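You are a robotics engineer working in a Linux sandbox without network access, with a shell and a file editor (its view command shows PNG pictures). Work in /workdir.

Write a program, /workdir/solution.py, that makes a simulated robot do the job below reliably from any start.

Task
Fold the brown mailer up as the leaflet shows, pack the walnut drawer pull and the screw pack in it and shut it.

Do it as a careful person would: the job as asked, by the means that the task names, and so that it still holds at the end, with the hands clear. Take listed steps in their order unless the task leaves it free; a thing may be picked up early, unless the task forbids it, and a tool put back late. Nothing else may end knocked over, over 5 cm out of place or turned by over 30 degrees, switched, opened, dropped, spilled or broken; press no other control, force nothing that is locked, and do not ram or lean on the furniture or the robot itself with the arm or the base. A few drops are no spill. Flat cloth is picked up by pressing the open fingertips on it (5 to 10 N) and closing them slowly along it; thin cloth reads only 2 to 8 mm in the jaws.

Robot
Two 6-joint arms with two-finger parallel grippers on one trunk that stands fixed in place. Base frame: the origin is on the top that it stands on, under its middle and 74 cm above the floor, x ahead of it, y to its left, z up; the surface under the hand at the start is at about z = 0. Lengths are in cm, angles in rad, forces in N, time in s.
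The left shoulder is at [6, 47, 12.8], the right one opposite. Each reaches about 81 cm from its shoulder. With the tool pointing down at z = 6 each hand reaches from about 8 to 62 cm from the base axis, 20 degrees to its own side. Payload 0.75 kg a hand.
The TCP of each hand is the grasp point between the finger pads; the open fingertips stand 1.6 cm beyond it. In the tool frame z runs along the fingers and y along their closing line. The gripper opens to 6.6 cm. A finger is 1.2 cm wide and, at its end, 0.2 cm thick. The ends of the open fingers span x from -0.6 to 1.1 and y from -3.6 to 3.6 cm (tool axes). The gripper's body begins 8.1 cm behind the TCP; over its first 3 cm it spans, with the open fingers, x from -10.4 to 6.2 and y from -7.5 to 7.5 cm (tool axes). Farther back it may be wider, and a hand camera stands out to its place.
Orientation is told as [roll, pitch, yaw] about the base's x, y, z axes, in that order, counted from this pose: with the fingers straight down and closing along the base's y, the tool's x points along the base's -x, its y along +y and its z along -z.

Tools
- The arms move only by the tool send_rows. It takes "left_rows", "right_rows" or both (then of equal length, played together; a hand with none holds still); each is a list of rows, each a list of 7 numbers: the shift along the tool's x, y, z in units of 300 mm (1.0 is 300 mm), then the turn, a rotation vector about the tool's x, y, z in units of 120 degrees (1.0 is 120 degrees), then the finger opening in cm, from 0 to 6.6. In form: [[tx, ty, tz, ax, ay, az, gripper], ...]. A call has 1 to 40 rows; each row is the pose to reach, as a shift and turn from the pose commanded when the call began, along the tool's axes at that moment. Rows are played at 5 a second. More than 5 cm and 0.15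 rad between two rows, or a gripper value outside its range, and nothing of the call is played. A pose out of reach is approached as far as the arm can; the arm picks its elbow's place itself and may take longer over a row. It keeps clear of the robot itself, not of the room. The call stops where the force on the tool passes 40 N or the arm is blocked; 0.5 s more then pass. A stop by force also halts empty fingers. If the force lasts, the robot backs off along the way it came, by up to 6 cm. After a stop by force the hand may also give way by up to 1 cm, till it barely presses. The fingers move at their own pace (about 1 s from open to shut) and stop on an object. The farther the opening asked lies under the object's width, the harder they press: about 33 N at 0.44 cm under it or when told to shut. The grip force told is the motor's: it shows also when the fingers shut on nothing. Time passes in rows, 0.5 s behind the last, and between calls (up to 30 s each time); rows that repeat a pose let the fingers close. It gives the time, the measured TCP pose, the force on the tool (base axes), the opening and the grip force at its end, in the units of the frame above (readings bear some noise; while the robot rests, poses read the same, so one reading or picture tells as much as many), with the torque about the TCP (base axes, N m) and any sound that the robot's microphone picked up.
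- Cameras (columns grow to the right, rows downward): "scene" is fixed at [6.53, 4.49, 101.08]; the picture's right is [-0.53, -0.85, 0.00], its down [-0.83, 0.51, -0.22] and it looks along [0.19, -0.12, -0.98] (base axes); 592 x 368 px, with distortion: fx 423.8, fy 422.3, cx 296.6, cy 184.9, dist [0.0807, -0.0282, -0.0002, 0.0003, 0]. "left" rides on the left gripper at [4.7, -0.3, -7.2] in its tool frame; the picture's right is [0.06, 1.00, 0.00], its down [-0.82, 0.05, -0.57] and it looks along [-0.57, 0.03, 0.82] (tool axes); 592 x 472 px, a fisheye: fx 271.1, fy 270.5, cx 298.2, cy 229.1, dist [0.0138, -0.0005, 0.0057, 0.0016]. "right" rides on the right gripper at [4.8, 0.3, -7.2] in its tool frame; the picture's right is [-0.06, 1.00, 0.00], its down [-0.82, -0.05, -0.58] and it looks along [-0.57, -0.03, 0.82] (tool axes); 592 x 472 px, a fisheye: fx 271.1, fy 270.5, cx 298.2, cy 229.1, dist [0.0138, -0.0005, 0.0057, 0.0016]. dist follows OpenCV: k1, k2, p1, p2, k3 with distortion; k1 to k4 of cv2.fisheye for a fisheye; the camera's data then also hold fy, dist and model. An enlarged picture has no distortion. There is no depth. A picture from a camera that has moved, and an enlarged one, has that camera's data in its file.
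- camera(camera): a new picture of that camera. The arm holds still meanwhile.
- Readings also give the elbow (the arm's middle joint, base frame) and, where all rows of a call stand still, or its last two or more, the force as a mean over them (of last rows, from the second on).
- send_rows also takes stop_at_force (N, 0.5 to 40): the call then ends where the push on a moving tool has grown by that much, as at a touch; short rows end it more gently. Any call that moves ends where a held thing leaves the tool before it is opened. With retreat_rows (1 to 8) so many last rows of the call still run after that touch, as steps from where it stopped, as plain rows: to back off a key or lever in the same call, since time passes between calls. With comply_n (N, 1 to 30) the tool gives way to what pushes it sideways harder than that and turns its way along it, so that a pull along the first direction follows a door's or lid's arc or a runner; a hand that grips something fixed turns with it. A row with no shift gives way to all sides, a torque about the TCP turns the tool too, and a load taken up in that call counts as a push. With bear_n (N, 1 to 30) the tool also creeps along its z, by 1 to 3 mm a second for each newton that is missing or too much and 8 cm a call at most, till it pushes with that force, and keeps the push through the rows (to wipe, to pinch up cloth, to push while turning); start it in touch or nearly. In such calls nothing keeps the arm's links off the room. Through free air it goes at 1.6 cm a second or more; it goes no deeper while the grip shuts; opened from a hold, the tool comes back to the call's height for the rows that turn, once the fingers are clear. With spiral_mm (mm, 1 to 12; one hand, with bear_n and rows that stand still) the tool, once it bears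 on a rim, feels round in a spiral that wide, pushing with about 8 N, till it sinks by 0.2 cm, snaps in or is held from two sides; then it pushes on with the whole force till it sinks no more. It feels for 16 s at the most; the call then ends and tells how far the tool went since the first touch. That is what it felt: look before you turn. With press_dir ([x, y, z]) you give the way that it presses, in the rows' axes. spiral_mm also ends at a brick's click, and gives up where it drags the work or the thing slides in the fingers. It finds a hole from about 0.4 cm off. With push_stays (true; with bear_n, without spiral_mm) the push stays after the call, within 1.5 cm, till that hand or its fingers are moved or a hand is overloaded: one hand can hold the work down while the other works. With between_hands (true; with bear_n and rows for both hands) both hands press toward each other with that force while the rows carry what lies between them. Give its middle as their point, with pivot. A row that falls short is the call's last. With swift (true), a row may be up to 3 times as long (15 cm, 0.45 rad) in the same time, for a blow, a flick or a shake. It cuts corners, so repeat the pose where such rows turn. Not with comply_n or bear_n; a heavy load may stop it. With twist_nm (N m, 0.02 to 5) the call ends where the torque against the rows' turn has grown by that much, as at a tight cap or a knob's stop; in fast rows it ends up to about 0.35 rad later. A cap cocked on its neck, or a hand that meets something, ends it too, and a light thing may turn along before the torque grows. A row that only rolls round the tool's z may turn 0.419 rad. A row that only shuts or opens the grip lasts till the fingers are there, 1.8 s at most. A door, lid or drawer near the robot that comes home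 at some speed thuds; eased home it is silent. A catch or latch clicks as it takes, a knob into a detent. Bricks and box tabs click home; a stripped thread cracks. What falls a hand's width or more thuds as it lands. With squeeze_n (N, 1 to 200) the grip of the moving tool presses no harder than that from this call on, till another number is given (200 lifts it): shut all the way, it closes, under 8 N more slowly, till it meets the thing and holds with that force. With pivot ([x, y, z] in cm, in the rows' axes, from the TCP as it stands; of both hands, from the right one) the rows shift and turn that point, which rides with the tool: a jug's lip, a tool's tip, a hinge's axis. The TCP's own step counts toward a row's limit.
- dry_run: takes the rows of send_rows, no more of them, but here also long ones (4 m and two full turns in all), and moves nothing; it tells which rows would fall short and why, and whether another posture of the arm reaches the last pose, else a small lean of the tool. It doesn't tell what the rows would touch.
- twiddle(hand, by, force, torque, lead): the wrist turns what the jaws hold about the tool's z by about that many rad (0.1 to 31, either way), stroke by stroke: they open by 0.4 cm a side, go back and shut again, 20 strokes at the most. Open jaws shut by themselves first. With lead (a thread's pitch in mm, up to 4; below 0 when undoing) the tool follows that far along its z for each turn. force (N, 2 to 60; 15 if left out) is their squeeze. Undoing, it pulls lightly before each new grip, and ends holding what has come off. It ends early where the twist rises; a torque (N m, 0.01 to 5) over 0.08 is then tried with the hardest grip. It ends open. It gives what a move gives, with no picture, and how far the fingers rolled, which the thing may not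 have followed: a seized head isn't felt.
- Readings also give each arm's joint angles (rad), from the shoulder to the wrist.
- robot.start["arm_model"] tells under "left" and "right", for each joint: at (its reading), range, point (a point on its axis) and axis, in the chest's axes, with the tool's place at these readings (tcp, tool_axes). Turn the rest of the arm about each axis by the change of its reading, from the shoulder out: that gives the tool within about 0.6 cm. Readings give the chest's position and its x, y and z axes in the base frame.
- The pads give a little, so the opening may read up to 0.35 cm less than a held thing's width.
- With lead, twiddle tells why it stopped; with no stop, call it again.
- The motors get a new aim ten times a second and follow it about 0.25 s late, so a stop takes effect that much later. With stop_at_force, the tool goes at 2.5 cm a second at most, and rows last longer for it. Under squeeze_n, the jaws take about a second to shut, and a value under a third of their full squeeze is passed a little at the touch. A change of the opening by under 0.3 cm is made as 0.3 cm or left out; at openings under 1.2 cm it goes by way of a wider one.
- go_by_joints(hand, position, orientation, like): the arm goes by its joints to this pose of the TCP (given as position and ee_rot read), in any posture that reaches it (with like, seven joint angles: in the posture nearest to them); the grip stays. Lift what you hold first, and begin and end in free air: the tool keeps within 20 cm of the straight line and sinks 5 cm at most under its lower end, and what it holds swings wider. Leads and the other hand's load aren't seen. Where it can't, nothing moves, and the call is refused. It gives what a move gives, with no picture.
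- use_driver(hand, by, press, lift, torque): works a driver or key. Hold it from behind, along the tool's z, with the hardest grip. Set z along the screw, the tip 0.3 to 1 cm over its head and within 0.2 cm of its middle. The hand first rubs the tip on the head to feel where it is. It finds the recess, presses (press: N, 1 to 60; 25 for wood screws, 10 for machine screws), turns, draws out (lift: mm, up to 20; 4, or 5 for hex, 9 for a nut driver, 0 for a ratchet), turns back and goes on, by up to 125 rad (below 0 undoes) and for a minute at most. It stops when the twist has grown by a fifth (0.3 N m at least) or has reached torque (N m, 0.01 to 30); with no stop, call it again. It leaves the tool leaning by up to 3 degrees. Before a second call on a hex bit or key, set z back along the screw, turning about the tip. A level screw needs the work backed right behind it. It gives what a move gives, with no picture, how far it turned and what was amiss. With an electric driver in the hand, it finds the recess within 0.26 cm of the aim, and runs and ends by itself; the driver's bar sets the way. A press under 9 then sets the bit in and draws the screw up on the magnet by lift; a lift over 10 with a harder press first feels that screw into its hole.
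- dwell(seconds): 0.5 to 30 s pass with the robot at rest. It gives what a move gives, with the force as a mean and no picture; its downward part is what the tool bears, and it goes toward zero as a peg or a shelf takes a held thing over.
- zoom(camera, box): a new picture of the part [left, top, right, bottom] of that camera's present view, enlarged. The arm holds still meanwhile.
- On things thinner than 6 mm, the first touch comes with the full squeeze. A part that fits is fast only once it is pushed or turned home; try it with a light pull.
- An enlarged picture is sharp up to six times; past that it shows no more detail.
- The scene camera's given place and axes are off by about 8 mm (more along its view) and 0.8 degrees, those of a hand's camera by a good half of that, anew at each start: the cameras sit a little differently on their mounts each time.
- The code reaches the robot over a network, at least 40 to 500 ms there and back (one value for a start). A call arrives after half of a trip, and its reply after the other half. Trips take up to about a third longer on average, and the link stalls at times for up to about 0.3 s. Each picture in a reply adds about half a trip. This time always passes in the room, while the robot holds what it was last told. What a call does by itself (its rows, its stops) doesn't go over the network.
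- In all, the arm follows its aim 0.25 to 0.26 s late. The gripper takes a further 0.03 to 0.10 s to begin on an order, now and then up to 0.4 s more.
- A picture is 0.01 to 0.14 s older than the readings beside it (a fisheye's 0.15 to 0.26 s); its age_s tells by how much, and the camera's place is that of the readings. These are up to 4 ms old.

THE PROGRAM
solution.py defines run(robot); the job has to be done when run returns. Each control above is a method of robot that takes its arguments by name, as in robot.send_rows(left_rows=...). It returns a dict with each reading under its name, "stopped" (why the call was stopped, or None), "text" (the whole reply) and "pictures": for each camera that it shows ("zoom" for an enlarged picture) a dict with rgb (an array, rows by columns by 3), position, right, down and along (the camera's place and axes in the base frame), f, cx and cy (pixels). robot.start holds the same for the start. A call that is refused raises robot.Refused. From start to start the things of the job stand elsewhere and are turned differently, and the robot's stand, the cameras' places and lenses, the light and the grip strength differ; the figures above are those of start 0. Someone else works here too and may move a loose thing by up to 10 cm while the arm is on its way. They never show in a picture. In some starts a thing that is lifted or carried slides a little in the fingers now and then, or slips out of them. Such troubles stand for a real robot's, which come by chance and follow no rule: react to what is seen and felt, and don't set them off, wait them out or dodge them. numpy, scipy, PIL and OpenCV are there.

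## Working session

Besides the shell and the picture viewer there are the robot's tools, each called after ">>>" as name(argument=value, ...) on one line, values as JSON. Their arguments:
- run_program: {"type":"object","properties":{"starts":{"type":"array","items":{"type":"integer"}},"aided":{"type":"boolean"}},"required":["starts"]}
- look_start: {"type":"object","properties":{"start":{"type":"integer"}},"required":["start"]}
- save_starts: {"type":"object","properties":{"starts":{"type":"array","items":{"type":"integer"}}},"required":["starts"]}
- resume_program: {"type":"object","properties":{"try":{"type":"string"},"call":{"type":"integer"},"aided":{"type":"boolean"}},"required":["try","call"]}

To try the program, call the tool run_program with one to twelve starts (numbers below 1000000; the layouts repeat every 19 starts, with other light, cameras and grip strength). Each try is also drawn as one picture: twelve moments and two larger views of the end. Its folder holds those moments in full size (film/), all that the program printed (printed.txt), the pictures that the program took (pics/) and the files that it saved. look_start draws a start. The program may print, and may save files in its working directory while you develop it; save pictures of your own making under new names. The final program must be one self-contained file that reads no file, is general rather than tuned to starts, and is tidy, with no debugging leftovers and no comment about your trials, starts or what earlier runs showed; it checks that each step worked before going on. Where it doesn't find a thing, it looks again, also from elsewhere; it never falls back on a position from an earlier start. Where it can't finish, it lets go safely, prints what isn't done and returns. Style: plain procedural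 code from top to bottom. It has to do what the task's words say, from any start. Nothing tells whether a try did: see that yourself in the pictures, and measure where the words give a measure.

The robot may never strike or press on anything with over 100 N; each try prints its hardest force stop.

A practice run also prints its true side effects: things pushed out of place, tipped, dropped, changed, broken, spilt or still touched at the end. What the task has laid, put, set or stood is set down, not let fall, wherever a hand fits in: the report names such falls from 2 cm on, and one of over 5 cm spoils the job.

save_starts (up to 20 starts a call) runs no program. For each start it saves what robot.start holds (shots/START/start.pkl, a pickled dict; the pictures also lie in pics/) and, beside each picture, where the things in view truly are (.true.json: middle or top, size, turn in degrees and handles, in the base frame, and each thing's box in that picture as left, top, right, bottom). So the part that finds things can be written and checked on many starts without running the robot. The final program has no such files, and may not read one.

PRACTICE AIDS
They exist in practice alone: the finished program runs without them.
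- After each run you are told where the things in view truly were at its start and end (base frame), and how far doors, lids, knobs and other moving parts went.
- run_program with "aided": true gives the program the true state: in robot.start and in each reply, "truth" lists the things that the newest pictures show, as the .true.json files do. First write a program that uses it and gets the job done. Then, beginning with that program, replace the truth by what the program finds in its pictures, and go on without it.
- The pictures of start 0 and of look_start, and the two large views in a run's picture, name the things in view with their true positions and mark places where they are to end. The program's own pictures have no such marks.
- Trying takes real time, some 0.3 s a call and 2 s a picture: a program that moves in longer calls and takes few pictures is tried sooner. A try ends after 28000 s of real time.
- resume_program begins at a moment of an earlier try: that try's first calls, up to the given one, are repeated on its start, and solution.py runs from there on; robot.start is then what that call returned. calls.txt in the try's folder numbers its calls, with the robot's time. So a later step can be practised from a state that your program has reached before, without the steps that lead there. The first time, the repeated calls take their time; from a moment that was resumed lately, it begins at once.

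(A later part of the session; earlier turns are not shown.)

View /workdir/tmp/a.png

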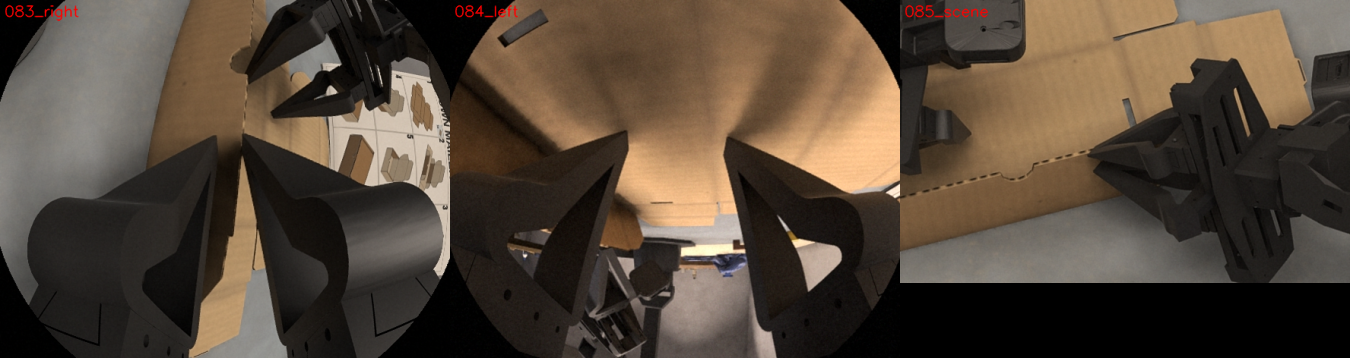

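```bash
cd /workdir && cp bak/solution_059.py solution.py && cat src/*.py | diff - solution.py && echo same && wc -l solution.py && python3 -m py_compile solution.py && grep -n -i -E "truth|open\(|pickle|imwrite|\.save|start [0-9]|debug|TODO" solution.py; python3 -m pyflakes solution.py 2>/dev/null; sed -n 1,420p solution.py
```

```text
same
1588 solution.py
"""Fold the brown mailer, pack the drawer pull and the screw pack in it, and shut it.

Lengths are in cm. The mailer's frame has its origin on the table under the middle of its
floor: u runs along its length to the right, v from the front wall to the lid, w upward.
"""
import re

import cv2
import numpy as np
from scipy.optimize import least_squares
from scipy.spatial.distance import cdist
from scipy.spatial.transform import Rotation

HANDS = ("left", "right")
SIDE = {"left": -1, "right": 1}
OTHER = {"left": "right", "right": "left"}
POLE_RADIUS = 4.0   # the room that the camera pole on the base axis needs
FREE_AHEAD = 42.0   # the table is used up to this x; the leaflet stands beyond it
TRIES = 4

JOB = {}    # the robot, its last reading and what is known of the room
ARM = {}    # for each hand: where it is meant to be, what it was told, its calibration
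BOX = {}    # the mailer's place and the angle of each crease


class Trouble(Exception):
    """Something keeps the job from going on."""


# ---------------------------------------------------------------- geometry

def unit(v):
    v = np.asarray(v, float)
    return v / np.linalg.norm(v, axis=-1, keepdims=True)


def rot_x(a):
    c, s = np.cos(a), np.sin(a)
    return np.array([[1, 0, 0], [0, c, -s], [0, s, c]])


def rot_y(a):
    c, s = np.cos(a), np.sin(a)
    return np.array([[c, 0, s], [0, 1, 0], [-s, 0, c]])


def rot_z(a):
    c, s = np.cos(a), np.sin(a)
    return np.array([[c, -s, 0], [s, c, 0], [0, 0, 1]])


def turn(vector):
    return cv2.Rodrigues(np.array(vector, float))[0]


def turn_vector(matrix):
    return Rotation.from_matrix(matrix).as_rotvec()


def climb(score, start, steps, halvings):
    """Change one number at a time for as long as the score grows, with ever smaller steps."""
    x, best = np.array(start, float), score(start)
    for size in 0.5 ** np.arange(halvings + 1):
        before = None
        while best != before:
            before = best
            for step in size * np.r_[np.diag(steps), -np.diag(steps)]:
                while (value := score(x + step)) > best:
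                    x, best = x + step, value
    return best, x


def wrap(angle):
    return (angle + np.pi) % (2 * np.pi) - np.pi


def between(first, last, share):
    return tuple(a + share * (b - a) for a, b in zip(first, last))


# ---------------------------------------------------------------- the arms

SHOULDER = {"left": np.array([6.0, 47.0, 12.8]), "right": np.array([6.0, -47.0, 12.8])}
JOINT_SIGN = {"left": np.array([-1, 1, 1, -1, 1, -1]), "right": np.ones(6)}
JOINT_LOW = np.array([-2.9, -1.7, 0.32, -2.9, -1.75, -2.9])
JOINT_HIGH = np.array([2.9, 1.15, 3.0, 2.9, 2.1, 2.9])
UPPER_ARM, FOREARM, HAND_LENGTH, ELBOW_KINK = 30.585, 30.0, 19.97, 0.196
FLANGE_TO_TOOL = np.array([[0, 0, 1], [0, 1, 0], [-1, 0, 0.0]])
TOOL_DOWN = np.diag([-1.0, 1.0, -1.0])
TIP = np.array([0.25, 0.0, 1.6])                       # between the fingertips, tool axes
OPEN = 6.6
STRAIGHT = 0.22                                        # a wrist that is bent less than this
SAG = np.array([0, 2.55, 2.05, 12, 6, 20]) * 1e-3      # rad that a joint gives for each N m
DRAG = np.array([2.3, 2.3, 2.3, 1.0, 2.0, 3.5]) * 1e-3  # rad that an unloaded joint trails
STIFFNESS = np.array([45, 265, 235, 80, 120, 30])       # N m for each rad


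def links(hand, q):
    """The TCP's pose, and a point and the axis of each joint."""
    waist = rot_z(q[0])
    upper = waist @ rot_y(q[1] + ELBOW_KINK - np.pi / 2)
    fore = upper @ rot_y(q[2] - ELBOW_KINK) @ rot_x(q[3])
    flange = fore @ rot_y(q[4]) @ rot_x(q[5])
    elbow = SHOULDER[hand] + upper[:, 0] * UPPER_ARM
    wrist = elbow + fore[:, 0] * FOREARM
    points = np.array([SHOULDER[hand], SHOULDER[hand], elbow, wrist, wrist, wrist])
    axes = np.array([[0, 0, 1], waist[:, 1], waist[:, 1], fore[:, 0], fore[:, 1], flange[:, 0]])
    return wrist + flange[:, 0] * HAND_LENGTH, flange @ FLANGE_TO_TOOL, points, axes


def tip_pose(hand, q):
    tcp, R = links(hand, q)[:2]
    return tcp + R @ TIP, R


def joints_for(hand, tip, R, near=None, wrist=1):
    """The joint angles that bring the fingertips to a pose, the wrist bent down (1), up (-1) or as in `near`."""
    w = tip - R @ TIP - R[:, 2] * HAND_LENGTH - SHOULDER[hand]
    waist = np.arctan2(w[1], w[0])
    bend = np.arccos(np.clip((w @ w - UPPER_ARM ** 2 - FOREARM ** 2) / (2 * UPPER_ARM * FOREARM), -1, 1))
    rise = np.arctan2(w[2], np.hypot(w[0], w[1]))
    rise += np.arctan2(FOREARM * np.sin(bend), UPPER_ARM + FOREARM * np.cos(bend))
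    M = (rot_z(waist) @ rot_y(bend - rise)).T @ R @ FLANGE_TO_TOOL.T
    a, b, c = np.arctan2(M[1, 0], -M[2, 0]), np.arccos(np.clip(M[0, 0], -1, 1)), np.arctan2(M[0, 1], M[0, 2])
    arm = [waist, np.pi / 2 - ELBOW_KINK - rise, bend + ELBOW_KINK]
    both = np.array([arm + [a, b, c], arm + [wrap(a + np.pi), -b, wrap(c + np.pi)]])
    return both[int(wrist < 0) if near is None else np.argmin(np.abs(both - near).sum(1))]


def weight_torques(hand, q):
    _, R, points, axes = links(hand, q)
    masses = ((0.8, (points[1] + points[2]) / 2, 2), (0.9, (points[2] + points[3]) / 2, 3),
              (0.85, points[3] + R @ [-1.0, 0, 10], 6))
    torques = np.zeros(6)
    for mass, middle, n in masses:
        lever = middle - points[:n]
        torques[:n] += 0.0981 * mass * (lever[:, 0] * axes[:n, 1] - lever[:, 1] * axes[:n, 0])
    return torques


def lead_for(hand, q, push):
    """How far the motors must be told beyond q for the fingertips to push with that force."""
    tcp, R, points, axes = links(hand, q)
    return np.cross(axes, tcp + R @ TIP - points) @ push / 100 / STIFFNESS


def command_for(hand, q, way, lead=0.0):
    """What the motors must be told for the joints to come to rest at q, moving in the sense `way`."""
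    give = SAG * weight_torques(hand, q) - lead
    return q - ARM[hand]["offset"] - give + way * (DRAG + 0.62 * np.abs(give))


def read_joints(hand):
    reading = JOB["reading"]
    near = np.array(reading[hand + "_joint angles"])[[0, 1, 3, 4, 5, 6]] * JOINT_SIGN[hand]
    if abs(near[4]) < 0.3:
        return near
    R = Rotation.from_euler("xyz", reading[hand + "_ee_rot"]).as_matrix() @ TOOL_DOWN
    return joints_for(hand, reading[hand + "_position"] + R @ TIP, R, near)


def where(hand):
    """The fingertips' true pose."""
    return tip_pose(hand, read_joints(hand) + ARM[hand]["offset"])


def opening(hand):
    return JOB["reading"][hand + "_gripper_width"]


def state_of(hand):
    return ARM[hand]["q"], ARM[hand]["grip"], ARM[hand]["push"]


def take_reading(reply):
    JOB["reading"] = reply
    JOB["heard"] += reply["text"].count("click")


def adopt_pose(hand):
    """Carry on from where the arm is, after a call that ended elsewhere than planned."""
    arm = ARM[hand]
    arm["q"] = read_joints(hand) + arm["offset"]
    arm.update(told=links(hand, command_for(hand, arm["q"], np.zeros(6)))[:2], push=np.zeros(3))


def jump(hand, q):
    """Go by the joints through free air. This also makes the commanded pose exactly known."""
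    arm = ARM[hand]
    way = np.clip((q - arm["q"]) / 0.01, -1, 1)
    command = command_for(hand, q, way)
    tcp, R = links(hand, command)[:2]
    reply = JOB["robot"].go_by_joints(
        hand=hand, position=tcp.tolist(), like=np.insert(command * JOINT_SIGN[hand], 2, 0).tolist(),
        orientation=Rotation.from_matrix(R @ TOOL_DOWN).as_euler("xyz").tolist())
    take_reading(reply)
    arm.update(q=q, way=way, told=(tcp, R))
    if reply["stopped"]:
        adopt_pose(hand)


def row_for(hand, origin, q, grip, push):
    arm, (tcp0, R0) = ARM[hand], origin
    lead = lead_for(hand, q, push)
    change = q + lead - arm["q"] - lead_for(hand, arm["q"], arm["push"])
    way = np.clip(arm["way"] + change / 0.002, -1, 1)
    tcp, R = links(hand, command_for(hand, q, way, lead))[:2]
    arm.update(q=q, way=way, grip=grip, push=push, told=(tcp, R))
    return np.r_[R0.T @ (tcp - tcp0) / 30, turn_vector(R0.T @ R) / np.radians(120), round(grip, 3)].tolist()


def play(tracks):
    """Send equally long lists of (joints, opening, push), one entry a row. False if they were cut short.

    With the wrist straight the force reading means nothing, so such stretches are crossed by the joints.
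    Card that gives way between the fingers counts as a lost hold, which matters only when carrying.
    A hand that only holds something down takes up its push again with the next rows.
    """
    stops = 0
    while any(tracks.values()):
        count = 40
        for hand, track in tracks.items():
            straight = [abs(q[4]) < STRAIGHT for q, _, _ in track[:-1]] + [False]
            beyond = straight.index(False)
            if beyond or track[0][0][4] * ARM[hand]["q"][4] < 0:
                jump(hand, track[beyond][0])
                track[:beyond] = [track[beyond]] * beyond
            count = min(count, (straight + [True]).index(True, beyond))
        origins, before = {hand: ARM[hand]["told"] for hand in tracks}, {hand: state_of(hand) for hand in tracks}
        reply = JOB["robot"].send_rows(**{hand + "_rows": [row_for(hand, origins[hand], *entry) for entry in track[:count]]
                                          for hand, track in tracks.items()})
        take_reading(reply)
        if not reply["stopped"] and "out of reach" not in reply["text"]:
            tracks = {hand: track[count:] for hand, track in tracks.items()}
            continue
        for hand in HANDS:
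            adopt_pose(hand)
        stops += 1
        if any(arm["busy"] in GOODS for arm in ARM.values()) or "left the tool" not in reply["text"] or stops > 8:
            for hand, (q, _, push) in before.items():
                if push.any() and np.allclose(q, tracks[hand][-1][0]):
                    tip, R = tip_pose(hand, q)
                    ARM[hand].update(q=joints_for(hand, np.r_[where(hand)[0][:2], tip[2]], R, q), push=push)
            return False
        count = int((re.findall(r"row (\d+)", reply["text"]) + [count])[0]) - 1
        tracks = {hand: [between(state_of(hand), track[count], share) for share in (0.4, 0.75)] + track[count:]
                  for hand, track in tracks.items()}
    return True


def to(hand, tip=None, R=None, grip=None, finger=0, speed=8.0, wrist=0, wait=0, push=(0, 0, 0)):
    """A way point for `move`. A pose or grip left out stays; speed is in cm/s, wait in rows, push in N.

    With finger = 1 or -1, `tip` is the place for the fingertip on that side of the tool's y.
    With wrist = 1 or -1 the arm goes by its joints to that posture, else the hand goes straight.
    """
    return {hand: dict(tip=tip, R=R, grip=grip, finger=finger, speed=speed, wrist=wrist, wait=wait,
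                       push=np.array(push, float))}


def leg(hand, states, goal):
    """The joints on the way to one way point, the share of the time at which each is passed,
    the opening at the end, and the rows that it needs."""
    q0, grip0, push0 = states[hand]
    p0, R0 = tip_pose(hand, q0)
    grip = grip0 if goal["grip"] is None else float(np.clip(goal["grip"], 0, OPEN))
    R1 = R0 if goal["R"] is None else goal["R"]
    p1 = p0 if goal["tip"] is None else goal["tip"] - goal["finger"] * grip / 2 * R1[:, 1]
    if goal["wrist"]:
        qs = free_path(hand, states, joints_for(hand, p1, R1, wrist=goal["wrist"]), max(grip, grip0))
    else:
        spin, qs = turn_vector(R1 @ R0.T), [q0]
        for t in np.linspace(0, 1, 13)[1:]:
            qs.append(joints_for(hand, p0 + t * (p1 - p0), turn(t * spin) @ R0, qs[-1]))
        qs = np.array(qs)
    steps = np.abs(np.diff(qs, axis=0)).max(1)
    if steps.max() > 1.5 or (qs < np.minimum(JOINT_LOW, q0) - 0.1).any() or (qs > np.maximum(JOINT_HIGH, q0) + 0.1).any():
        raise Trouble(f"the {hand} arm cannot follow its path")
    poses = [tip_pose(hand, q) for q in qs]
    rows = np.cumsum([0] + [max(5 * np.linalg.norm(b[0] - a[0]) / goal["speed"], np.linalg.norm(b[1] - a[1]) / 0.165,
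                                step / 0.2, 1e-6) for a, b, step in zip(poses, poses[1:], steps)])
    needed = max(rows[-1] + np.linalg.norm(goal["push"] - push0) / 8, abs(grip - grip0) / 1.3, 1)
    return qs, rows / rows[-1], grip, int(np.ceil(needed - 0.02))


def move(*points):
    """Pass through way points; two joined with | are reached together. False if the move was cut short."""
    tracks = {hand: [state_of(hand)] for hand in HANDS}
    for point in points:
        legs = {h: leg(h, {k: track[-1] for k, track in tracks.items()}, goal) for h, goal in point.items()}
        n = max(rows for *_, rows in legs.values())
        shares = np.minimum(np.arange(1, n + max(goal["wait"] for goal in point.values()) + 1) / n, 1)
        for h in HANDS:
            state = _, grip0, push0 = tracks[h][-1]
            for t in shares:
                if h in point:
                    qs, times, grip, _ = legs[h]
                    q = np.array([np.interp(t, times, joint) for joint in qs.T])
                    state = q, *between((grip0, push0), (grip, point[h]["push"]), t)
                tracks[h].append(state)
    return play({h: tracks[h][1:] for h in HANDS if ARM[h]["push"].any() or any(h in point for point in points)})


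def pointing(along, camera_side=None, closing=None):
    """Tool axes with the fingers along a direction and the camera, or the closing line, toward another."""
    z = unit(along)
    y = unit(np.cross(z, camera_side) if closing is None else closing - z * np.dot(closing, z))
    return np.column_stack([np.cross(y, z), y, z])


# ---------------------------------------------------------------- the mailer's panels

UP = np.array([0.0, 0.0, 1.0])
CARD = 0.3
PLACE = ("x", "y", "yaw")
WORK_PLACE = (18.0, 0.0, -np.pi / 2)

# name: (the panel that it hangs on, the way out from its crease, the crease's distance, its outline when flat)
PANELS = {
    "floor": (None, (0, 0), 0, [(-9.32, -5.15), (9.32, -5.15), (9.32, 5.15), (-9.32, 5.15)]),
    "front wall": ("floor", (0, -1), 5.15, [(-9, -5.15), (-9, -10.42), (-1.1, -10.42), (-0.78, -9.64), (0, -9.32),
                                            (0.78, -9.64), (1.1, -10.42), (9, -10.42), (9, -5.15)]),
    "back wall": ("floor", (0, 1), 5.15, [(9, 5.15), (9, 10.45), (-9, 10.45), (-9, 5.15)]),
    "lid": ("back wall", (0, 1), 10.45, [(8.22, 10.45), (8.22, 20.41), (-8.22, 20.41), (-8.22, 10.45)]),
    "tuck flap": ("lid", (0, 1), 20.41, [(7.7, 20.41), (7.7, 23), (7.44, 24.06), (6.66, 24.84), (5.6, 25.1),
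                                         (-5.6, 25.1), (-6.66, 24.84), (-7.44, 24.06), (-7.7, 23), (-7.7, 20.41)])}
for side, s in SIDE.items():
    for name, parent, crease, outline in (
            ("front ear", "front wall", 9.0, [(9, -10.22), (11.2, -10.07), (13.66, -8.63), (13.66, -5.88), (13.28, -5.49), (9, -5.49)]),
            ("back ear", "back wall", 9.0, [(9, 5.49), (13.28, 5.49), (13.66, 5.88), (13.66, 8.63), (11.2, 10.07), (9, 10.22)]),
            ("lid wing", "lid", 8.22, [(8.22, 10.75), (9.65, 11.23), (10.6, 12.03), (12.55, 14.95), (12.55, 18.2), (8.22, 19.78)]),
            ("outer wall", "floor", 9.32, [(9.32, -5.28), (14.63, -5.28), (14.63, 5.28), (9.32, 5.28)]),
            ("wall top", side + " outer wall", 14.63, [(14.63, -4.88), (15.31, -4.84), (15.31, 4.84), (14.63, 4.88)]),
            ("inner wall", side + " wall top", 15.31, [(15.31, -4.84), (20.3, -4.54), (20.3, -1.03), (20.6, -0.75), (20.6, 0.75),
                                                       (20.3, 1.03), (20.3, 4.54), (15.31, 4.84)])):
        PANELS[f"{side} {name}"] = (parent, (s, 0), crease, [(s * u, v) for u, v in outline[::s]])


def rim_of(outline):
    sides = zip(outline, outline[1:] + outline[:1])
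    return np.concatenate([np.linspace(a, b, int(np.hypot(*np.subtract(a, b)) / 0.5) + 1, endpoint=False) for a, b in sides])


RIMS = [rim_of(outline) for *_, outline in PANELS.values()]
OWNER = np.repeat(np.arange(len(RIMS)), [len(rim) for rim in RIMS])                 # the panel of each rim point
NEXT = np.concatenate([np.roll(np.flatnonzero(OWNER == k), -1) for k in range(len(RIMS))])
PANEL_MAP = np.full((600, 600), -1, np.int16)                                       # the blank, in mm about its middle
for number, rim in enumerate(RIMS):
    cv2.fillPoly(PANEL_MAP, [np.round(10 * rim + 300).astype(np.int32)], number)


def panel_at(flat_points):
    cells = np.clip(np.round(10 * flat_points + 300), 0, 599).astype(int)
    return PANEL_MAP[cells[:, 1], cells[:, 0]]


FLAT_RIM = np.concatenate(RIMS)
BEYOND = panel_at((FLAT_RIM + FLAT_RIM[NEXT]) / 2 + unit(FLAT_RIM[NEXT] - FLAT_RIM)[:, ::-1] * [0.12, -0.12])


def box_place():
    return np.array([BOX[key] for key in PLACE])


def placed(place):
    return BOX | dict(zip(PLACE, place))


def way(u, v, w):
    """A direction of the mailer's frame in the base frame."""
    return rot_z(BOX["yaw"]) @ np.array([u, v, w], float)


def at(u, v, w):
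    """A point of the mailer's frame in the base frame."""
    return np.array([BOX["x"], BOX["y"], 0]) + way(u, v, w)


def panel_frame(name, state):
    """The turn and shift that take points (u, v, height over the card's middle) of a flat panel to their place."""
    parent, (a, b), crease, _ = PANELS[name]
    if parent is None:
        return rot_z(state["yaw"]), np.array([state["x"], state["y"], CARD / 2])
    R, shift = panel_frame(parent, state)
    fold, hinge = turn(np.radians(state[name]) * np.array([b, -a, 0])), crease * np.array([a, b, 0])
    return R @ fold, shift + R @ (hinge - fold @ hinge)


def on(name, along, out, inside=0.0, angle=None):
    """The place on a panel that lies so far along and out from its crease, if the crease had that angle."""
    _, (a, b), crease, _ = PANELS[name]
    R, shift = panel_frame(name, BOX if angle is None else BOX | {name: angle})
    return shift + R @ [a * (crease + out) + abs(b) * along, b * (crease + out) + abs(a) * along, inside]


def reaching(hand, rise, swing=0.0, roll=0.0):
    """Tool axes for a hand that comes from its own side, `rise` degrees from above and `swing` degrees
    from the front. Without roll one finger is over the other and the camera is toward the lid."""
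    s, rise, swing = SIDE[hand], np.radians(rise), np.radians(swing)
    along = way(-s * np.cos(rise) * np.cos(swing), np.cos(rise) * np.sin(swing), -np.sin(rise))
    return pointing(along, way(s * np.sin(swing), np.cos(swing), 0)) @ rot_z(s * np.radians(roll))


def finger_toward(R, direction):
    return np.sign(R[:, 1] @ direction)


def tilted(R, angle):
    """Tool axes leaned toward the mailer's front by that many degrees."""
    return turn(np.radians(angle) * way(1, 0, 0)) @ R


def card_points(state):
    """The rim points of all panels."""
    frames = [panel_frame(name, state) for name in PANELS]
    return np.concatenate([rim @ R[:, :2].T + shift for rim, (R, shift) in zip(RIMS, frames)])


# ---------------------------------------------------------------- ways through free air
```

```bash
cd /workdir && sed -n 420,960p solution.py
```

```text
def hand_balls(hand, q, grip):
    """Middles and radii of balls that cover a hand."""
    balls = [(4.7, 0, -8, 2.2), (-8.5, 0, -11.8, 3.5), (-4.5, 0, -11.8, 3.3), (0, 0, -14, 3.6), (0, 0, -20, 4)]
    for f in (-1, 1):
        balls += [(0.25, f * grip / 2, 1, 0.7), (0, f * (grip / 2 + 0.7), -1.5, 1.5), (0, f * (grip / 2 + 1), -4.5, 2.6),
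                  (0, f * 6, -8.6, 2.3), (0, f * 2.5, -8.6, 2.6)]
    balls, (tcp, R) = np.array(balls), links(hand, q)[:2]
    return tcp + balls[:, :3] @ R.T, balls[:, 3]


def free_path(hand, states, goal, grip):
    """Joints from here to a goal. The arm draws back as far as it must to keep clear of everything."""
    start, card = states[hand][0], card_points(BOX)[::3]
    others, other_radii = hand_balls(OTHER[hand], *states[OTHER[hand]][:2])

    def room(q):
        middles, radii = hand_balls(hand, q, grip)
        x, y, z = middles.T
        gaps = [z, cdist(middles, card).min(1), (cdist(middles, others) - other_radii).min(1) - 1,
                np.hypot(x, y) - POLE_RADIUS, FREE_AHEAD + 0.5 * z - x]
        return np.minimum(np.min(gaps - radii, axis=1), 4.0)

    best = None
    for share, back in [(0, 0)] + [(share, back) for share in (0.12, 0.25, 0.4, 0.6, 0.8, 1) for back in (0, 1)]:
        a, b = start.copy(), goal.copy()
        for q in (a, b):
            q[:3] += share * ([SIDE[hand] * 0.8 if back else q[0], -0.9, 1.9] - q[:3])
        qs = np.concatenate([np.linspace(start, a, 6)[:-1], np.linspace(a, b, 17), np.linspace(b, goal, 6)[1:]])
        gaps = np.array([room(q) for q in qs])
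        gone = np.r_[0, np.cumsum(np.abs(np.diff(qs, axis=0)) @ [4, 4, 3, 1.5, 2, 0.7])][:, None]
        wanted = np.minimum(np.minimum(gaps[0] + gone, gaps[-1] + gone[-1] - gone), 4.0)
        cost = np.max(wanted - gaps) + 1.5 * share
        if best is None or cost < best[0]:
            best = cost, qs
        if best[0] < 1.5 * share + 0.2:
            break
    return best[1]


# ---------------------------------------------------------------- cameras

def project(camera, points):
    q = (points - camera["position"]) @ camera["axes"].T
    model, k = camera.get("model"), camera.get("dist")
    if model == "fisheye":
        r = np.hypot(q[..., 0], q[..., 1]) + 1e-9
        t = np.arctan2(r, q[..., 2])
        scale = t * (1 + k[0] * t ** 2 + k[1] * t ** 4 + k[2] * t ** 6 + k[3] * t ** 8) / r
    else:
        scale = 1 / np.maximum(q[..., 2], 1e-3)
        if model == "radial":
            r2 = np.minimum((q[..., 0] ** 2 + q[..., 1] ** 2) * scale ** 2, 1.5)
            scale = scale * (1 + k[0] * r2 + k[1] * r2 ** 2 + k[4] * r2 ** 3)
    return np.clip(np.stack([camera["cx"] + camera["f"] * scale * q[..., 0],
                             camera["cy"] + camera.get("fy", camera["f"]) * scale * q[..., 1]], -1), -9999, 9999)


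def rays(camera, pixels):
    xy = (np.asarray(pixels, float) - [camera["cx"], camera["cy"]]) / [camera["f"], camera.get("fy", camera["f"])]
    model, k = camera.get("model"), camera.get("dist")
    t = d = np.linalg.norm(xy, axis=-1, keepdims=True) + 1e-9
    for _ in range(8):
        if model == "fisheye":
            t = d / (1 + k[0] * t ** 2 + k[1] * t ** 4 + k[2] * t ** 6 + k[3] * t ** 8)
        elif model == "radial":
            t = d / (1 + k[0] * t ** 2 + k[1] * t ** 4 + k[4] * t ** 6)
    if model != "fisheye":
        t = np.arctan(t)
    return np.concatenate([xy / d * np.sin(t), np.cos(t)], -1) @ camera["axes"]


def sample(image, pixels):
    cells = pixels.astype(np.float32).reshape(-1, pixels.shape[-2], 2)
    return cv2.remap(image, cells, None, cv2.INTER_LINEAR, borderValue=0).reshape(pixels.shape[:-1])


def shifted(camera, change):
    """The camera moved by change[:3] and turned by change[3:], in base axes."""
    return dict(camera, position=camera["position"] + change[:3], axes=camera["axes"] @ turn(change[3:]).T)


def corrected(camera, errors):
    """A camera's true place, given the six errors of its mount and, on a hand, the six of the arm's joints."""
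    place, axes = camera["given"]
    tcp, R = np.zeros(3), np.eye(3)
    if camera["name"] in HANDS:
        tcp, R = links(camera["name"], camera["joints"] + errors[6:])[:2]
    return dict(camera, position=tcp + R @ (place + errors[:3]), axes=axes @ turn(errors[3:6]).T @ R.T)


def develop(name, picture):
    """Add a picture's true camera place, and its colours as measured against the bare table."""
    place, axes = np.array(picture["position"], float), np.array([picture["right"], picture["down"], picture["along"]])
    camera = dict(picture, name=name, given=(place, axes))
    if name in HANDS:
        tcp, R = links(name, read_joints(name))[:2]
        camera.update(joints=read_joints(name), given=(R.T @ (place - tcp), axes @ R))
    camera = corrected(camera, JOB["errors"][name])
    rgb = cv2.GaussianBlur(picture["rgb"].astype(np.float32), (0, 0), 0.7)
    table = project(camera, np.array([(x, y, 0) for x in range(-4, 44) for y in range(-44, 45)]))
    colours = np.column_stack([sample(channel, table) for channel in cv2.split(rgb)])
    grey = colours[(colours.min(1) > 45) & (colours[:, 0] < 1.3 * colours[:, 2])]
    if len(grey) > 50:
        JOB["table"][name] = np.median(grey[grey[:, 1] >= np.median(grey[:, 1])], axis=0)
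    red, green, blue = cv2.split(rgb / JOB["table"].get(name, np.float32(130)))
    light, warm = (red + green + blue) / 3, np.log((red + 0.04) / (blue + 0.04))
    card = ((warm > 0.27) & (light > 0.12)).astype(np.float32) - ((warm <= 0.27) & (light > 0.45))
    return dict(camera, light=light, warm=warm, tint=red - blue, card=card, hue=np.log((red + 0.04) / (green + 0.04)) - 0.42 * warm)


def look(name):
    return develop(name, JOB["robot"].camera(camera=name)["pictures"][name])


def look_closely(name, points):
    """An enlarged picture that holds these points, at no finer a scale than keeps its edges crisp."""
    camera = dict(JOB["cameras"][name], joints=read_joints(name) if name in HANDS else None)
    pixels, size = project(corrected(camera, JOB["errors"][name]), points), camera["rgb"].shape[1::-1]
    margin = 0.12 * np.ptp(pixels, axis=0).max()
    low = np.clip(pixels.min(0) - margin, 0, np.subtract(size, 60))
    high = np.clip(pixels.max(0) + margin, low + 60, size)
    picture = JOB["robot"].zoom(camera=name, box=[int(x) for x in (*low, *high)])["pictures"]["zoom"]
    k = min(pixel_size(picture) / 0.085, 1)
    return develop(name, dict(picture, rgb=cv2.resize(picture["rgb"], None, fx=k, fy=k, interpolation=cv2.INTER_AREA),
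                              f=k * picture["f"], cx=k * (picture["cx"] + 0.5) - 0.5, cy=k * (picture["cy"] + 0.5) - 0.5))


# ---------------------------------------------------------------- the mailer in pictures

def silhouette(camera, points):
    mask = np.zeros(camera["card"].shape, np.float32)
    corners = np.round(8 * project(camera, points)).astype(np.int32)
    for k in range(len(PANELS)):
        cv2.fillPoly(mask, [corners[OWNER == k]], 1, shift=3)
    return mask


def cover(cameras, state):
    """How much more card than table the pictures show where the mailer would be, in square cm."""
    points = card_points(state)
    return sum(np.vdot(silhouette(camera, points), camera["card"]) * pixel_size(camera) ** 2 for camera in cameras)


def pixel_size(camera):
    return np.linalg.norm(np.subtract(camera["position"], [*WORK_PLACE[:2], 0])) / camera["f"]


def expected_edges(camera, state):
    """The stretches of rim and crease that a camera should see: their numbers, pixels, the way across
    them, their length in pixels, and whether they stand against the background (which is then ahead)."""
    points = card_points(state)
    middles, shown = (points + points[NEXT]) / 2, np.ones(len(points), bool)
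    for k, name in enumerate(PANELS):
        R, shift = panel_frame(name, state)
        eye, flat = (camera["position"] - shift) @ R, (middles - shift) @ R
        behind = np.flatnonzero(flat[:, 2] * np.sign(eye[2]) < -0.1)
        crossing = flat[behind] + (eye - flat[behind]) * flat[behind, 2:] / (flat[behind, 2:] - eye[2])
        shown[behind[panel_at(crossing[:, :2]) == k]] = False
    folded = np.array([abs(state.get(name, 0)) > 25 for name in PANELS])
    numbers = np.flatnonzero(shown & ((BEYOND < 0) | ((BEYOND < OWNER) & folded[OWNER])))
    first, last = project(camera, points[numbers]), project(camera, points[NEXT[numbers]])
    pixels, across = (first + last) / 2, unit((last - first)[:, ::-1] * [1, -1] + 1e-9)
    inner, outer = sample(silhouette(camera, points), np.array([pixels - 3 * across, pixels + 3 * across]))
    across[inner < outer] *= -1
    return numbers, pixels, across, np.linalg.norm(last - first, axis=1), np.minimum(inner, outer) < 0.5


def contrast(camera, pixels, across, outer, steps):
    """The picture's values across each edge, and its contrast over four pixels at each of the steps."""
    lines = pixels[:, None] + steps[:, None] * across[:, None]
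    values = np.where(outer[:, None], sample(camera["tint"], lines), sample(camera["light"], lines))
    card = sample(camera["card"], lines)
    drop = (values[:, :-8] - values[:, 8:]) / (np.maximum(values[:, :-8], values[:, 8:]).clip(0) + 0.06)
    known = np.minimum(np.abs(card[:, :-8]), np.abs(card[:, 8:])) > 0.5
    return values, known, np.where(outer[:, None], drop * (card[:, 8:] < 0), 1.6 * np.abs(drop)) * known * (card[:, :-8] > 0)


def agreement(cameras, state):
    """How well the pictures bear out a state of the mailer, by its cover and its edges."""
    total = cover(cameras, state)
    for camera in cameras:
        _, pixels, across, lengths, outer = expected_edges(camera, state)
        _, known, strength = contrast(camera, pixels, across, outer, np.arange(-3, 3.1, 0.5))
        total += 2 * pixel_size(camera) * (lengths * known.any(1)) @ (np.clip(strength.max(1) / 0.4, 0, 1) - 0.5)
    return total


def find_edges(camera, reach):
    """Where the mailer's edges show, within `reach` pixels of where they are expected, and how many should."""
    numbers, pixels, across, lengths, outer = expected_edges(camera, BOX)
    steps = np.arange(-reach - 2, reach + 2.1, 0.5)
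    values, known, strength = contrast(camera, pixels, across, outer, steps)
    best = strength.argmax(1)
    peak = (values[:, 3:-5] - values[:, 5:-3]) ** 2 * (np.abs(np.arange(strength.shape[1]) - best[:, None]) <= 5)
    points, normals = card_points(BOX)[numbers], np.array([panel_frame(name, BOX)[0][:, 2] for name in PANELS])
    face = project(camera, points + CARD / 2 * normals[OWNER[numbers]]) - project(camera, points)
    offset = peak @ steps[4:-4] / (peak.sum(1) + 1e-9) - outer * np.abs(np.sum(face * across, 1))
    good = (strength.max(1) > 0.3) & (best > 0) & (best < strength.shape[1] - 1) & (lengths > 0.1 / pixel_size(camera))
    edges = numbers, pixels + offset[:, None] * across, across * np.where(outer, 1, 0.6)[:, None]
    return tuple(part[good] for part in edges), known[:, known.shape[1] // 2].sum()


def edge_misses(camera, edges, points):
    numbers, found, across = edges
    return np.sum((project(camera, (points[numbers] + points[NEXT[numbers]]) / 2) - found) * across, 1)


def fit_box(cameras, names):
    """Fit the mailer's place and the angles of these creases to pictures. False if they don't bear it out.

    The other raised creases and the cameras are allowed some play, which is not kept.
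    """
    believed, keys = dict(BOX), PLACE + names
    for _ in range(2):
        for name in names:
            states = [BOX | {name: BOX[name] + change} for change in range(-120, 121, 3) if -50 < BOX[name] + change < 120]
            states = [state for state in states if card_points(state)[:, 2].min() > -0.6] or [BOX]
            BOX.update(max(states, key=lambda state: agreement(cameras, state) - 0.05 * abs(state[name] - believed[name])))
        BOX.update(zip(keys, climb(lambda x: agreement(cameras, BOX | dict(zip(keys, x))), [BOX[key] for key in keys],
                                   [0.6, 0.6, 0.05] + [3] * len(names), 1)[1]))
    heights = card_points(BOX)[:, 2]
    others = {name: BOX[name] for k, name in enumerate(PANELS) if name not in names and heights[OWNER == k].max() > 2}
    keys, spread = keys + tuple(others), np.r_[1, 1, 0.1, [10] * len(names), [2] * len(others)]
    play_of = np.array([[(0.15 if camera["name"] in HANDS else 0.04) / pixel_size(camera)] for camera in cameras])
    start, z = np.array([BOX[key] for key in keys]), np.zeros(len(keys) + 2 * len(cameras))
    for reach in (6, 4, 4):
        found = [find_edges(camera, reach) for camera in cameras]

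        def misses(z):
            points = card_points(BOX | dict(zip(keys, start + spread * z[:len(keys)])))
            slips = play_of * z[len(keys):].reshape(-1, 2)
            return np.concatenate([2 * z] + [edge_misses(camera, edges, points) + edges[2] @ slip
                                             for camera, (edges, _), slip in zip(cameras, found, slips)])

        z = least_squares(misses, z, loss="cauchy", f_scale=reach / 3, max_nfev=15).x
        BOX.update(zip(keys, start + spread * z[:len(keys)]))
    BOX.update(others)
    return np.sum(np.abs(misses(z)[len(z):]) < 1.5) > max(60, 0.38 * sum(count for _, count in found))


def find_box(cameras, turns):
    """Search the table for the mailer, trying that many headings."""
    starts = [box_place() + [0, 0, 2 * np.pi * k / turns] for k in range(turns)]
    tries = [climb(lambda place: cover(cameras, placed(place)), start, [4, 4, 0.25], 4) for start in starts]
    x, y, yaw = max(tries, key=lambda result: result[0])[1]
    BOX.update(x=x, y=y, yaw=wrap(yaw))


def lookout(hand, swing=0.0, **how):
    """The way point from which a hand's camera overlooks the work place."""
    s, spin = SIDE[hand], rot_z(-SIDE[hand] * np.radians(swing))
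    tip = [WORK_PLACE[0] + 3, 0, 0] + spin @ [0, -s * 19, 28]
    return to(hand, tip, spin @ pointing([0, s * 0.6, -1], [0, -s, 0]), OPEN, speed=20, wait=1, **how)


def idle_hands():
    return [hand for hand in HANDS if not ARM[hand]["busy"]]


def withdraw(but=None, swing=0):
    """Send the idle hands to their lookouts."""
    for hand in idle_hands():
        point = lookout(hand, swing, wrist=1)
        if hand != but and np.linalg.norm(point[hand]["tip"] - where(hand)[0]) > 1:
            move(point)


def inspect(*names):
    """Look at the mailer, from elsewhere if need be, and note its place and the angles of these creases."""
    believed = dict(BOX)
    for attempt, swing in enumerate((0, 0, -25, 20)):
        withdraw(swing=swing)
        BOX.update(believed)
        if attempt:
            find_box([look(name) for name in ("scene", *idle_hands())], 12)
        if fit_box([look_closely(name, card_points(BOX)) for name in ("scene", *idle_hands())], names):
            return
    raise Trouble("the mailer is not to be made out")


# ---------------------------------------------------------------- calibration

def trace_blank(camera):
    """Follow the flat blank's edge in a picture whose camera is only roughly known. None if it doesn't fit."""
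    points, change = card_points(BOX), np.zeros(6)
    for reach in (32, 24, 16, 10, 6, 4, 4):
        edges, _ = find_edges(shifted(camera, change), reach)
        if len(edges[0]) < 50:
            return None
        firm = (1 + reach / 4) * np.repeat([0.3, 10], 3)
        change = least_squares(lambda c: np.r_[edge_misses(shifted(camera, c), edges, points), firm * c], change,
                               loss="soft_l1" if reach > 10 else "cauchy", f_scale=max(0.5, reach / 10), max_nfev=30).x
    close = np.abs(edge_misses(shifted(camera, change), edges, points)) < 1
    return tuple(part[close] for part in edges) if close.mean() > 0.7 else None


def view_weight(camera, edges):
    """Turns a view's misses into six numbers of unit spread, allowing for the play in the arm."""
    play_of = np.repeat([0.06, 0.002], 3) * (1 if camera["name"] in HANDS else 0.2)
    points = card_points(BOX)
    slopes = [edge_misses(shifted(camera, change), edges, points) - edge_misses(camera, edges, points) for change in np.diag(play_of)]
    _, strength, directions = np.linalg.svd(slopes, full_matrices=False)
    return directions / np.sqrt(strength ** 2 + 0.6 ** 2)[:, None]


def calibrate(surveys):
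    """Solve for the errors of cameras and joints, and for the blank's place in each survey. False if they don't fit."""
    of_hand = [0.4, 0.4, 0.4, 0.01, 0.01, 0.01, 0.015, 0.01, 0.01, 0.04, 0.04, 0.05]
    spread = np.r_[[1.0] * 3, [0.015] * 3, of_hand, of_hand, [5, 5, 0.2] * len(surveys)]

    def unpacked(z):
        x = z * spread
        places = [place + change for (place, _), change in zip(surveys, x[30:].reshape(-1, 3))]
        return {"scene": x[:6], "left": x[6:18], "right": x[18:30]}, places

    def misses(z):
        (errors, places), out = unpacked(z), [z]
        for place, (_, views) in zip(places, surveys):
            points = card_points(placed(place))
            out += [weight @ edge_misses(corrected(camera, errors[camera["name"]]), edges, points) for camera, edges, weight in views]
        return np.concatenate(out)

    z = least_squares(misses, np.zeros(len(spread)), loss="soft_l1", f_scale=2.0, max_nfev=25).x
    if np.mean(np.abs(misses(z)[len(z):])) > 2:
        return False
    JOB["errors"], places = unpacked(z)
    BOX.update(placed(places[-1]))
    for hand, arm in ARM.items():
        arm.update(q=arm["q"] + JOB["errors"][hand][6:] - arm["offset"], offset=JOB["errors"][hand][6:])
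    return True


def survey():
    """Find the flat blank, then show it to every camera from several sides to calibrate them and the arms."""
    for swing in (0, -25, 20):
        move(lookout("left", swing) | lookout("right", swing))
        overview = [look(name) for name in ("scene", *HANDS)]
        find_box(overview + overview[:1], 12)
        middle = np.clip(at(0, 5, 0), [19, -12, 0], [30, 12, 0])
        cameras = overview[1:] + [look_closely("scene", card_points(BOX))]
        for out, up, lean_in, lean_ahead, roll in ((15, 13, 0.1, 0.0, 0.0), (13, 10, 0.3, -0.4, 1.1), (9, 9, 0.65, 0.0, 0.2),
                                                   (13, 12, 0.3, 0.3, -1.1), (14, 8, 0.2, -0.35, -0.4)):
            point = {}
            for hand, s in SIDE.items():
                R = pointing([lean_ahead, s * lean_in, -1], [0, -s, 0]) @ rot_z(s * roll)
                point |= to(hand, middle + [0, -s * out, up], R, speed=18, wrist=1, wait=1)
            move(point)
            cameras += [look(hand) for hand in HANDS]
        views = [(camera, edges, view_weight(camera, edges)) for camera in cameras if (edges := trace_blank(camera))]
        surveys = JOB["surveys"] + [(box_place(), views)]
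        if all(sum(camera["name"] == hand for camera, _, _ in views) >= 3 for hand in HANDS) and calibrate(surveys):
            JOB["surveys"] = surveys
            return
    raise Trouble("the flat mailer is not to be made out")


# ---------------------------------------------------------------- holding and pushing card

# Where a hand holds the mailer down: u on its own side, v, w, the hand's rise, swing and roll, its opening,
# and how many fingertips press. Where only one does, the other hangs outside the wall.
PINS = {"front wall": (5, -6.5, 0.53, 62, -15, 90, 5, 2), "floor": (1, 0.9, 0.51, 65, -20, 90, 6, 2),
        "back of the floor": (1.5, 3.7, 0.55, 60, -13, 90, 4.6, 2), "lid": (4, 16.5, 0.51, 65, 0, 90, 6, 2),
        "side": (17, -0.5, 0.53, 62, -25, 90, 6, 2), "tray": (3, -1, 0.45, 73, 0, 94, OPEN, 1),
        "tray from behind": (4.8, -2.5, 0.5, 67, -45, 94, OPEN, 1), "tray from above": (4.9, -1.4, 0.32, 88, -20, 94, OPEN, 1),
        "rim": (8.55, -2.2, 5.65, 32, 0, 0, 3.2, 1)}
TURN_FOLLOWED = 0.75   # the share of the fingertips' turn that card on the table follows


def aim(hand):
    return tip_pose(hand, ARM[hand]["q"])[0]


def fingertip(hand, finger):
    tip, R = where(hand)
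    return tip + finger * opening(hand) / 2 * R[:, 1]


def lag(hand):
    """How far a hand has fallen behind under its load."""
    return np.clip(aim(hand) - where(hand)[0], -3.2, 3.2)


def resistance(direction):
    """The force that holds the right hand back on its way."""
    return -np.dot(JOB["reading"]["right_ft_force"], direction)


def unpin():
    for hand in HANDS:
        if ARM[hand]["busy"] in PINS:
            move(to(hand), to(hand, aim(hand) + 0.6 * UP, speed=2), to(hand, aim(hand) + 7 * UP))
            ARM[hand]["busy"] = None


def holds(hand, spot):
    """Whether a hand presses on that spot of the mailer."""
    u, v, w, *posture, _, fingers = PINS[spot]
    tip = fingertip(hand, finger_toward(reaching(hand, *posture), way(0, 1, 1)) * (fingers == 1))
    return ARM[hand]["busy"] == spot and ARM[hand]["push"].any() and np.linalg.norm(tip - at(SIDE[hand] * u, v, w)) < 1.5


def pin(hand, spot):
    """Hold the mailer down with this hand alone. If it has moved meanwhile, take hold anew.
    On the rim the push leans inward, lest the mailer tip over its edge."""
    u, v, w, *posture, grip, fingers = PINS[spot]
    for attempt in range(TRIES + 1):
        if holds(hand, spot):
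            return
        unpin()
        if attempt == TRIES:
            raise Trouble("the mailer cannot be held down")
        if attempt:
            inspect()
        bring_back()
        withdraw(but=hand)
        tip, R = at(SIDE[hand] * u, v, w), reaching(hand, *posture)
        f = finger_toward(R, way(0, 1, 1)) * (fingers == 1)
        ARM[hand]["busy"] = spot
        move(to(hand, np.r_[tip[:2], 8 if f else 3.5], R, grip, f, speed=15, wrist=1 if posture[0] > 50 else -1),
             to(hand, tip + 0.7 * UP, finger=f), to(hand, tip, finger=f, speed=2),
             to(hand, push=way(-3.5 * SIDE[hand], 0, -13) if spot == "rim" else -16 * UP))
        if idle_hands() and spot != "rim":
            inspect()


def insist(least, names, action, *args):
    """Repeat an action, with a look at these creases after each go, till the first stays folded by at least that angle."""
    for _ in range(TRIES):
        if BOX[names[0]] < least:
            action(*args)
            inspect(*names)
    if BOX[names[0]] < least:
        raise Trouble(f"the {names[0]} does not stay folded")


def touch(hand, name, along, out, angle, R, finger, gap=0.0, grip=OPEN, lead=0.0, **how):
    """The way point at which a fingertip lies on a panel's outer face, with its crease at that angle."""
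    inward = on(name, along, out, 1, angle) - on(name, along, out, 0, angle)
    gap += CARD / 2 + 0.5 * abs(inward @ R[:, 0]) + 0.22 * max(finger * inward @ R[:, 1], 0)
    return to(hand, on(name, along, out, -gap, angle) + lead, R, grip, finger, **how)


def in_place(slack):
    return abs(wrap(WORK_PLACE[2] - BOX["yaw"])) < 0.04 * slack and np.linalg.norm(box_place()[:2] - WORK_PLACE[:2]) < 0.7 * slack


def slide_tray():
    """Take the upright front wall between the fingers and slide the mailer to the work place."""
    hand = "left" if BOX["y"] > 0 else "right"

    def at_wall(above, **how):
        return to(hand, on("front wall", 3.2 * SIDE[hand], 3.3) + above * UP, reaching(hand, 75, 0, 90), **how)

    withdraw(but=hand)
    move(at_wall(4.5, grip=3, speed=18, wrist=1), at_wall(0, speed=4), at_wall(0, grip=0, wait=2))
    BOX.update(placed(WORK_PLACE))
    move(at_wall(0.2, speed=3), at_wall(0.2, grip=3, wait=2), at_wall(4.5))


def slide_blank():
    """Press on the flat card with both hands, well inside its slits, carry it to the work place and turn it toward its heading."""
    start, goal = at(0, 4, 0), np.array([WORK_PLACE[0] + 4, WORK_PLACE[1], 0])
    spin = np.clip(wrap(WORK_PLACE[2] - BOX["yaw"]) / TURN_FOLLOWED, -0.95, 0.95)

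    def both(share, height, force=0, **how):
        point = {}
        for hand, s in SIDE.items():
            first, tip = (start + t * (goal - start) + rot_z((t - 0.5) * spin) @ [0, -s * 6.8, 0] for t in (0, share))
            ahead = (tip - first) / max(np.linalg.norm(tip - first), 0.5)
            R = rot_z((share - 0.5) * spin + s * abs(spin) / 3) @ pointing([0, s * 0.55, -1], [0, -s, 0])
            point |= to(hand, tip + height * UP, R, 3, push=force * (0.55 * ahead - UP), **how)
        return point

    move(both(0, 6, speed=18, wrist=1), both(0, 0.5, speed=6), *[both(share, 0.5, 6, speed=5) for share in np.linspace(0, 1, 5)],
         both(1, 0.5, 6, wait=1), both(1, 0.5, 4), both(1, 0.5, 2), both(1, 0.5), both(1, 0.9, speed=1), both(1, 5))
    yaw = wrap(BOX["yaw"] + TURN_FOLLOWED * spin)
    BOX.update(placed([*(goal - 4 * rot_z(yaw)[:, 1])[:2], yaw]))


def place_blank():
    """Bring the blank to where both arms reach all round it."""
    for slack in np.linspace(1, 2.5, 4 * TRIES):
        inspect()
        if in_place(slack):
            return survey()
        slide_blank()
    raise Trouble("the mailer does not slide to its place")


def bring_back():
    """Put the mailer back at its place if it has come to lie well off it, while both hands are free."""
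    for _ in range(TRIES):
        if len(idle_hands()) == 2 and not in_place(5) and BOX["lid"] < 5:
            slide_blank() if BOX["back wall"] < 10 else slide_tray()
            inspect()


# ---------------------------------------------------------------- front wall, back wall and ears

# How the right hand pushes a wall over. For some angles of the wall: the fingertip's place along it and
# out from its crease, the opening, and the hand's rise, swing and roll.
RAISING = {"front wall": ((22, 8.1, 4.4, OPEN, 35, 12, 180), (50, 8.1, 4.4, OPEN, 29, 19, 187),
                          (85, 5.3, 4.4, OPEN, 22, 27, 195), (100, 5, 4.4, OPEN, 26, 30, 195)),
           "back wall": ((12, 8.6, 10.8, OPEN, 35, 5, 180), (50, 8.6, 10.8, OPEN, 31, -17, 152),
                         (80, 6.6, 10.8, OPEN, 28, -34, 130), (90, 6, 10.8, OPEN, 31, -36, 126))}
OVERFOLDING = {"front wall": ((50, 8.1, 4.4, OPEN, 23, 32, 180), (90, 5.7, 4.4, 3.9, 26, 29, 192), (146, 5.7, 4.4, 0, 41, 42, 217)),
               "back wall": ((38, 8, 10.2, 0, 14, -34, 75), (90, 4.5, 8.7, 0, 21, -45, 85), (146, 3.5, 6.8, 0, 33, -52, 95))}
LOWER = -1      # the finger that is the lower one in these postures
SQUARE = 85.5   # a wall that leans out more than this keeps its ears in the side wall's way


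def sweeping(keys, name, angle, beyond=(0, 0), speed=5, **how):
    angles, *columns = np.transpose(keys[name])
    along, out, grip, *posture = [np.interp(angle, angles, column) for column in columns]
    return touch("right", name, along + beyond[0], out + beyond[1], angle, reaching("right", *posture), LOWER,
                 grip=grip, speed=speed, **how)


def pry(name, along, length, swing, wrist):
    """Push the lower fingertip against a flat panel's edge and lift it, so that it stays off the table.

    A fingertip that is pushed along the table digs in, so it feels for the table first and skims just over it.
    Where table and edge were felt is kept for the moves that follow.
    """
    R, inward = reaching("right", 35, swing, 180), way(-1, 0, 0)
    length += 0.5 * abs(inward @ R[:, 0])
    edge = on(name, along, length, 0, 0)

    def near(depth, height, **how):
        return to("right", edge + depth * inward + height * UP, R, OPEN, LOWER, **how)

    def lifted(angle, out, force=7, speed=3):
        return to("right", on(name, along, length + out, 0, angle) + shift, finger=LOWER, speed=speed, wait=12 * (angle > 40),
                  push=force * (on(name, along, 0, 0, angle) - on(name, along, 1, 0, angle)))

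    move(near(-1.5, 2.5, speed=18, wrist=wrist), near(-1.5, 0.5, speed=5), near(-1.5, -0.2, speed=1.5))
    for height in (-0.35, -0.5, -0.65):
        if lag("right")[2] > -0.22 and JOB["reading"]["right_ft_force"][2] < 9:
            move(near(-1.5, height, speed=1.5))
    edge[2] = fingertip("right", LOWER)[2] + 0.04
```

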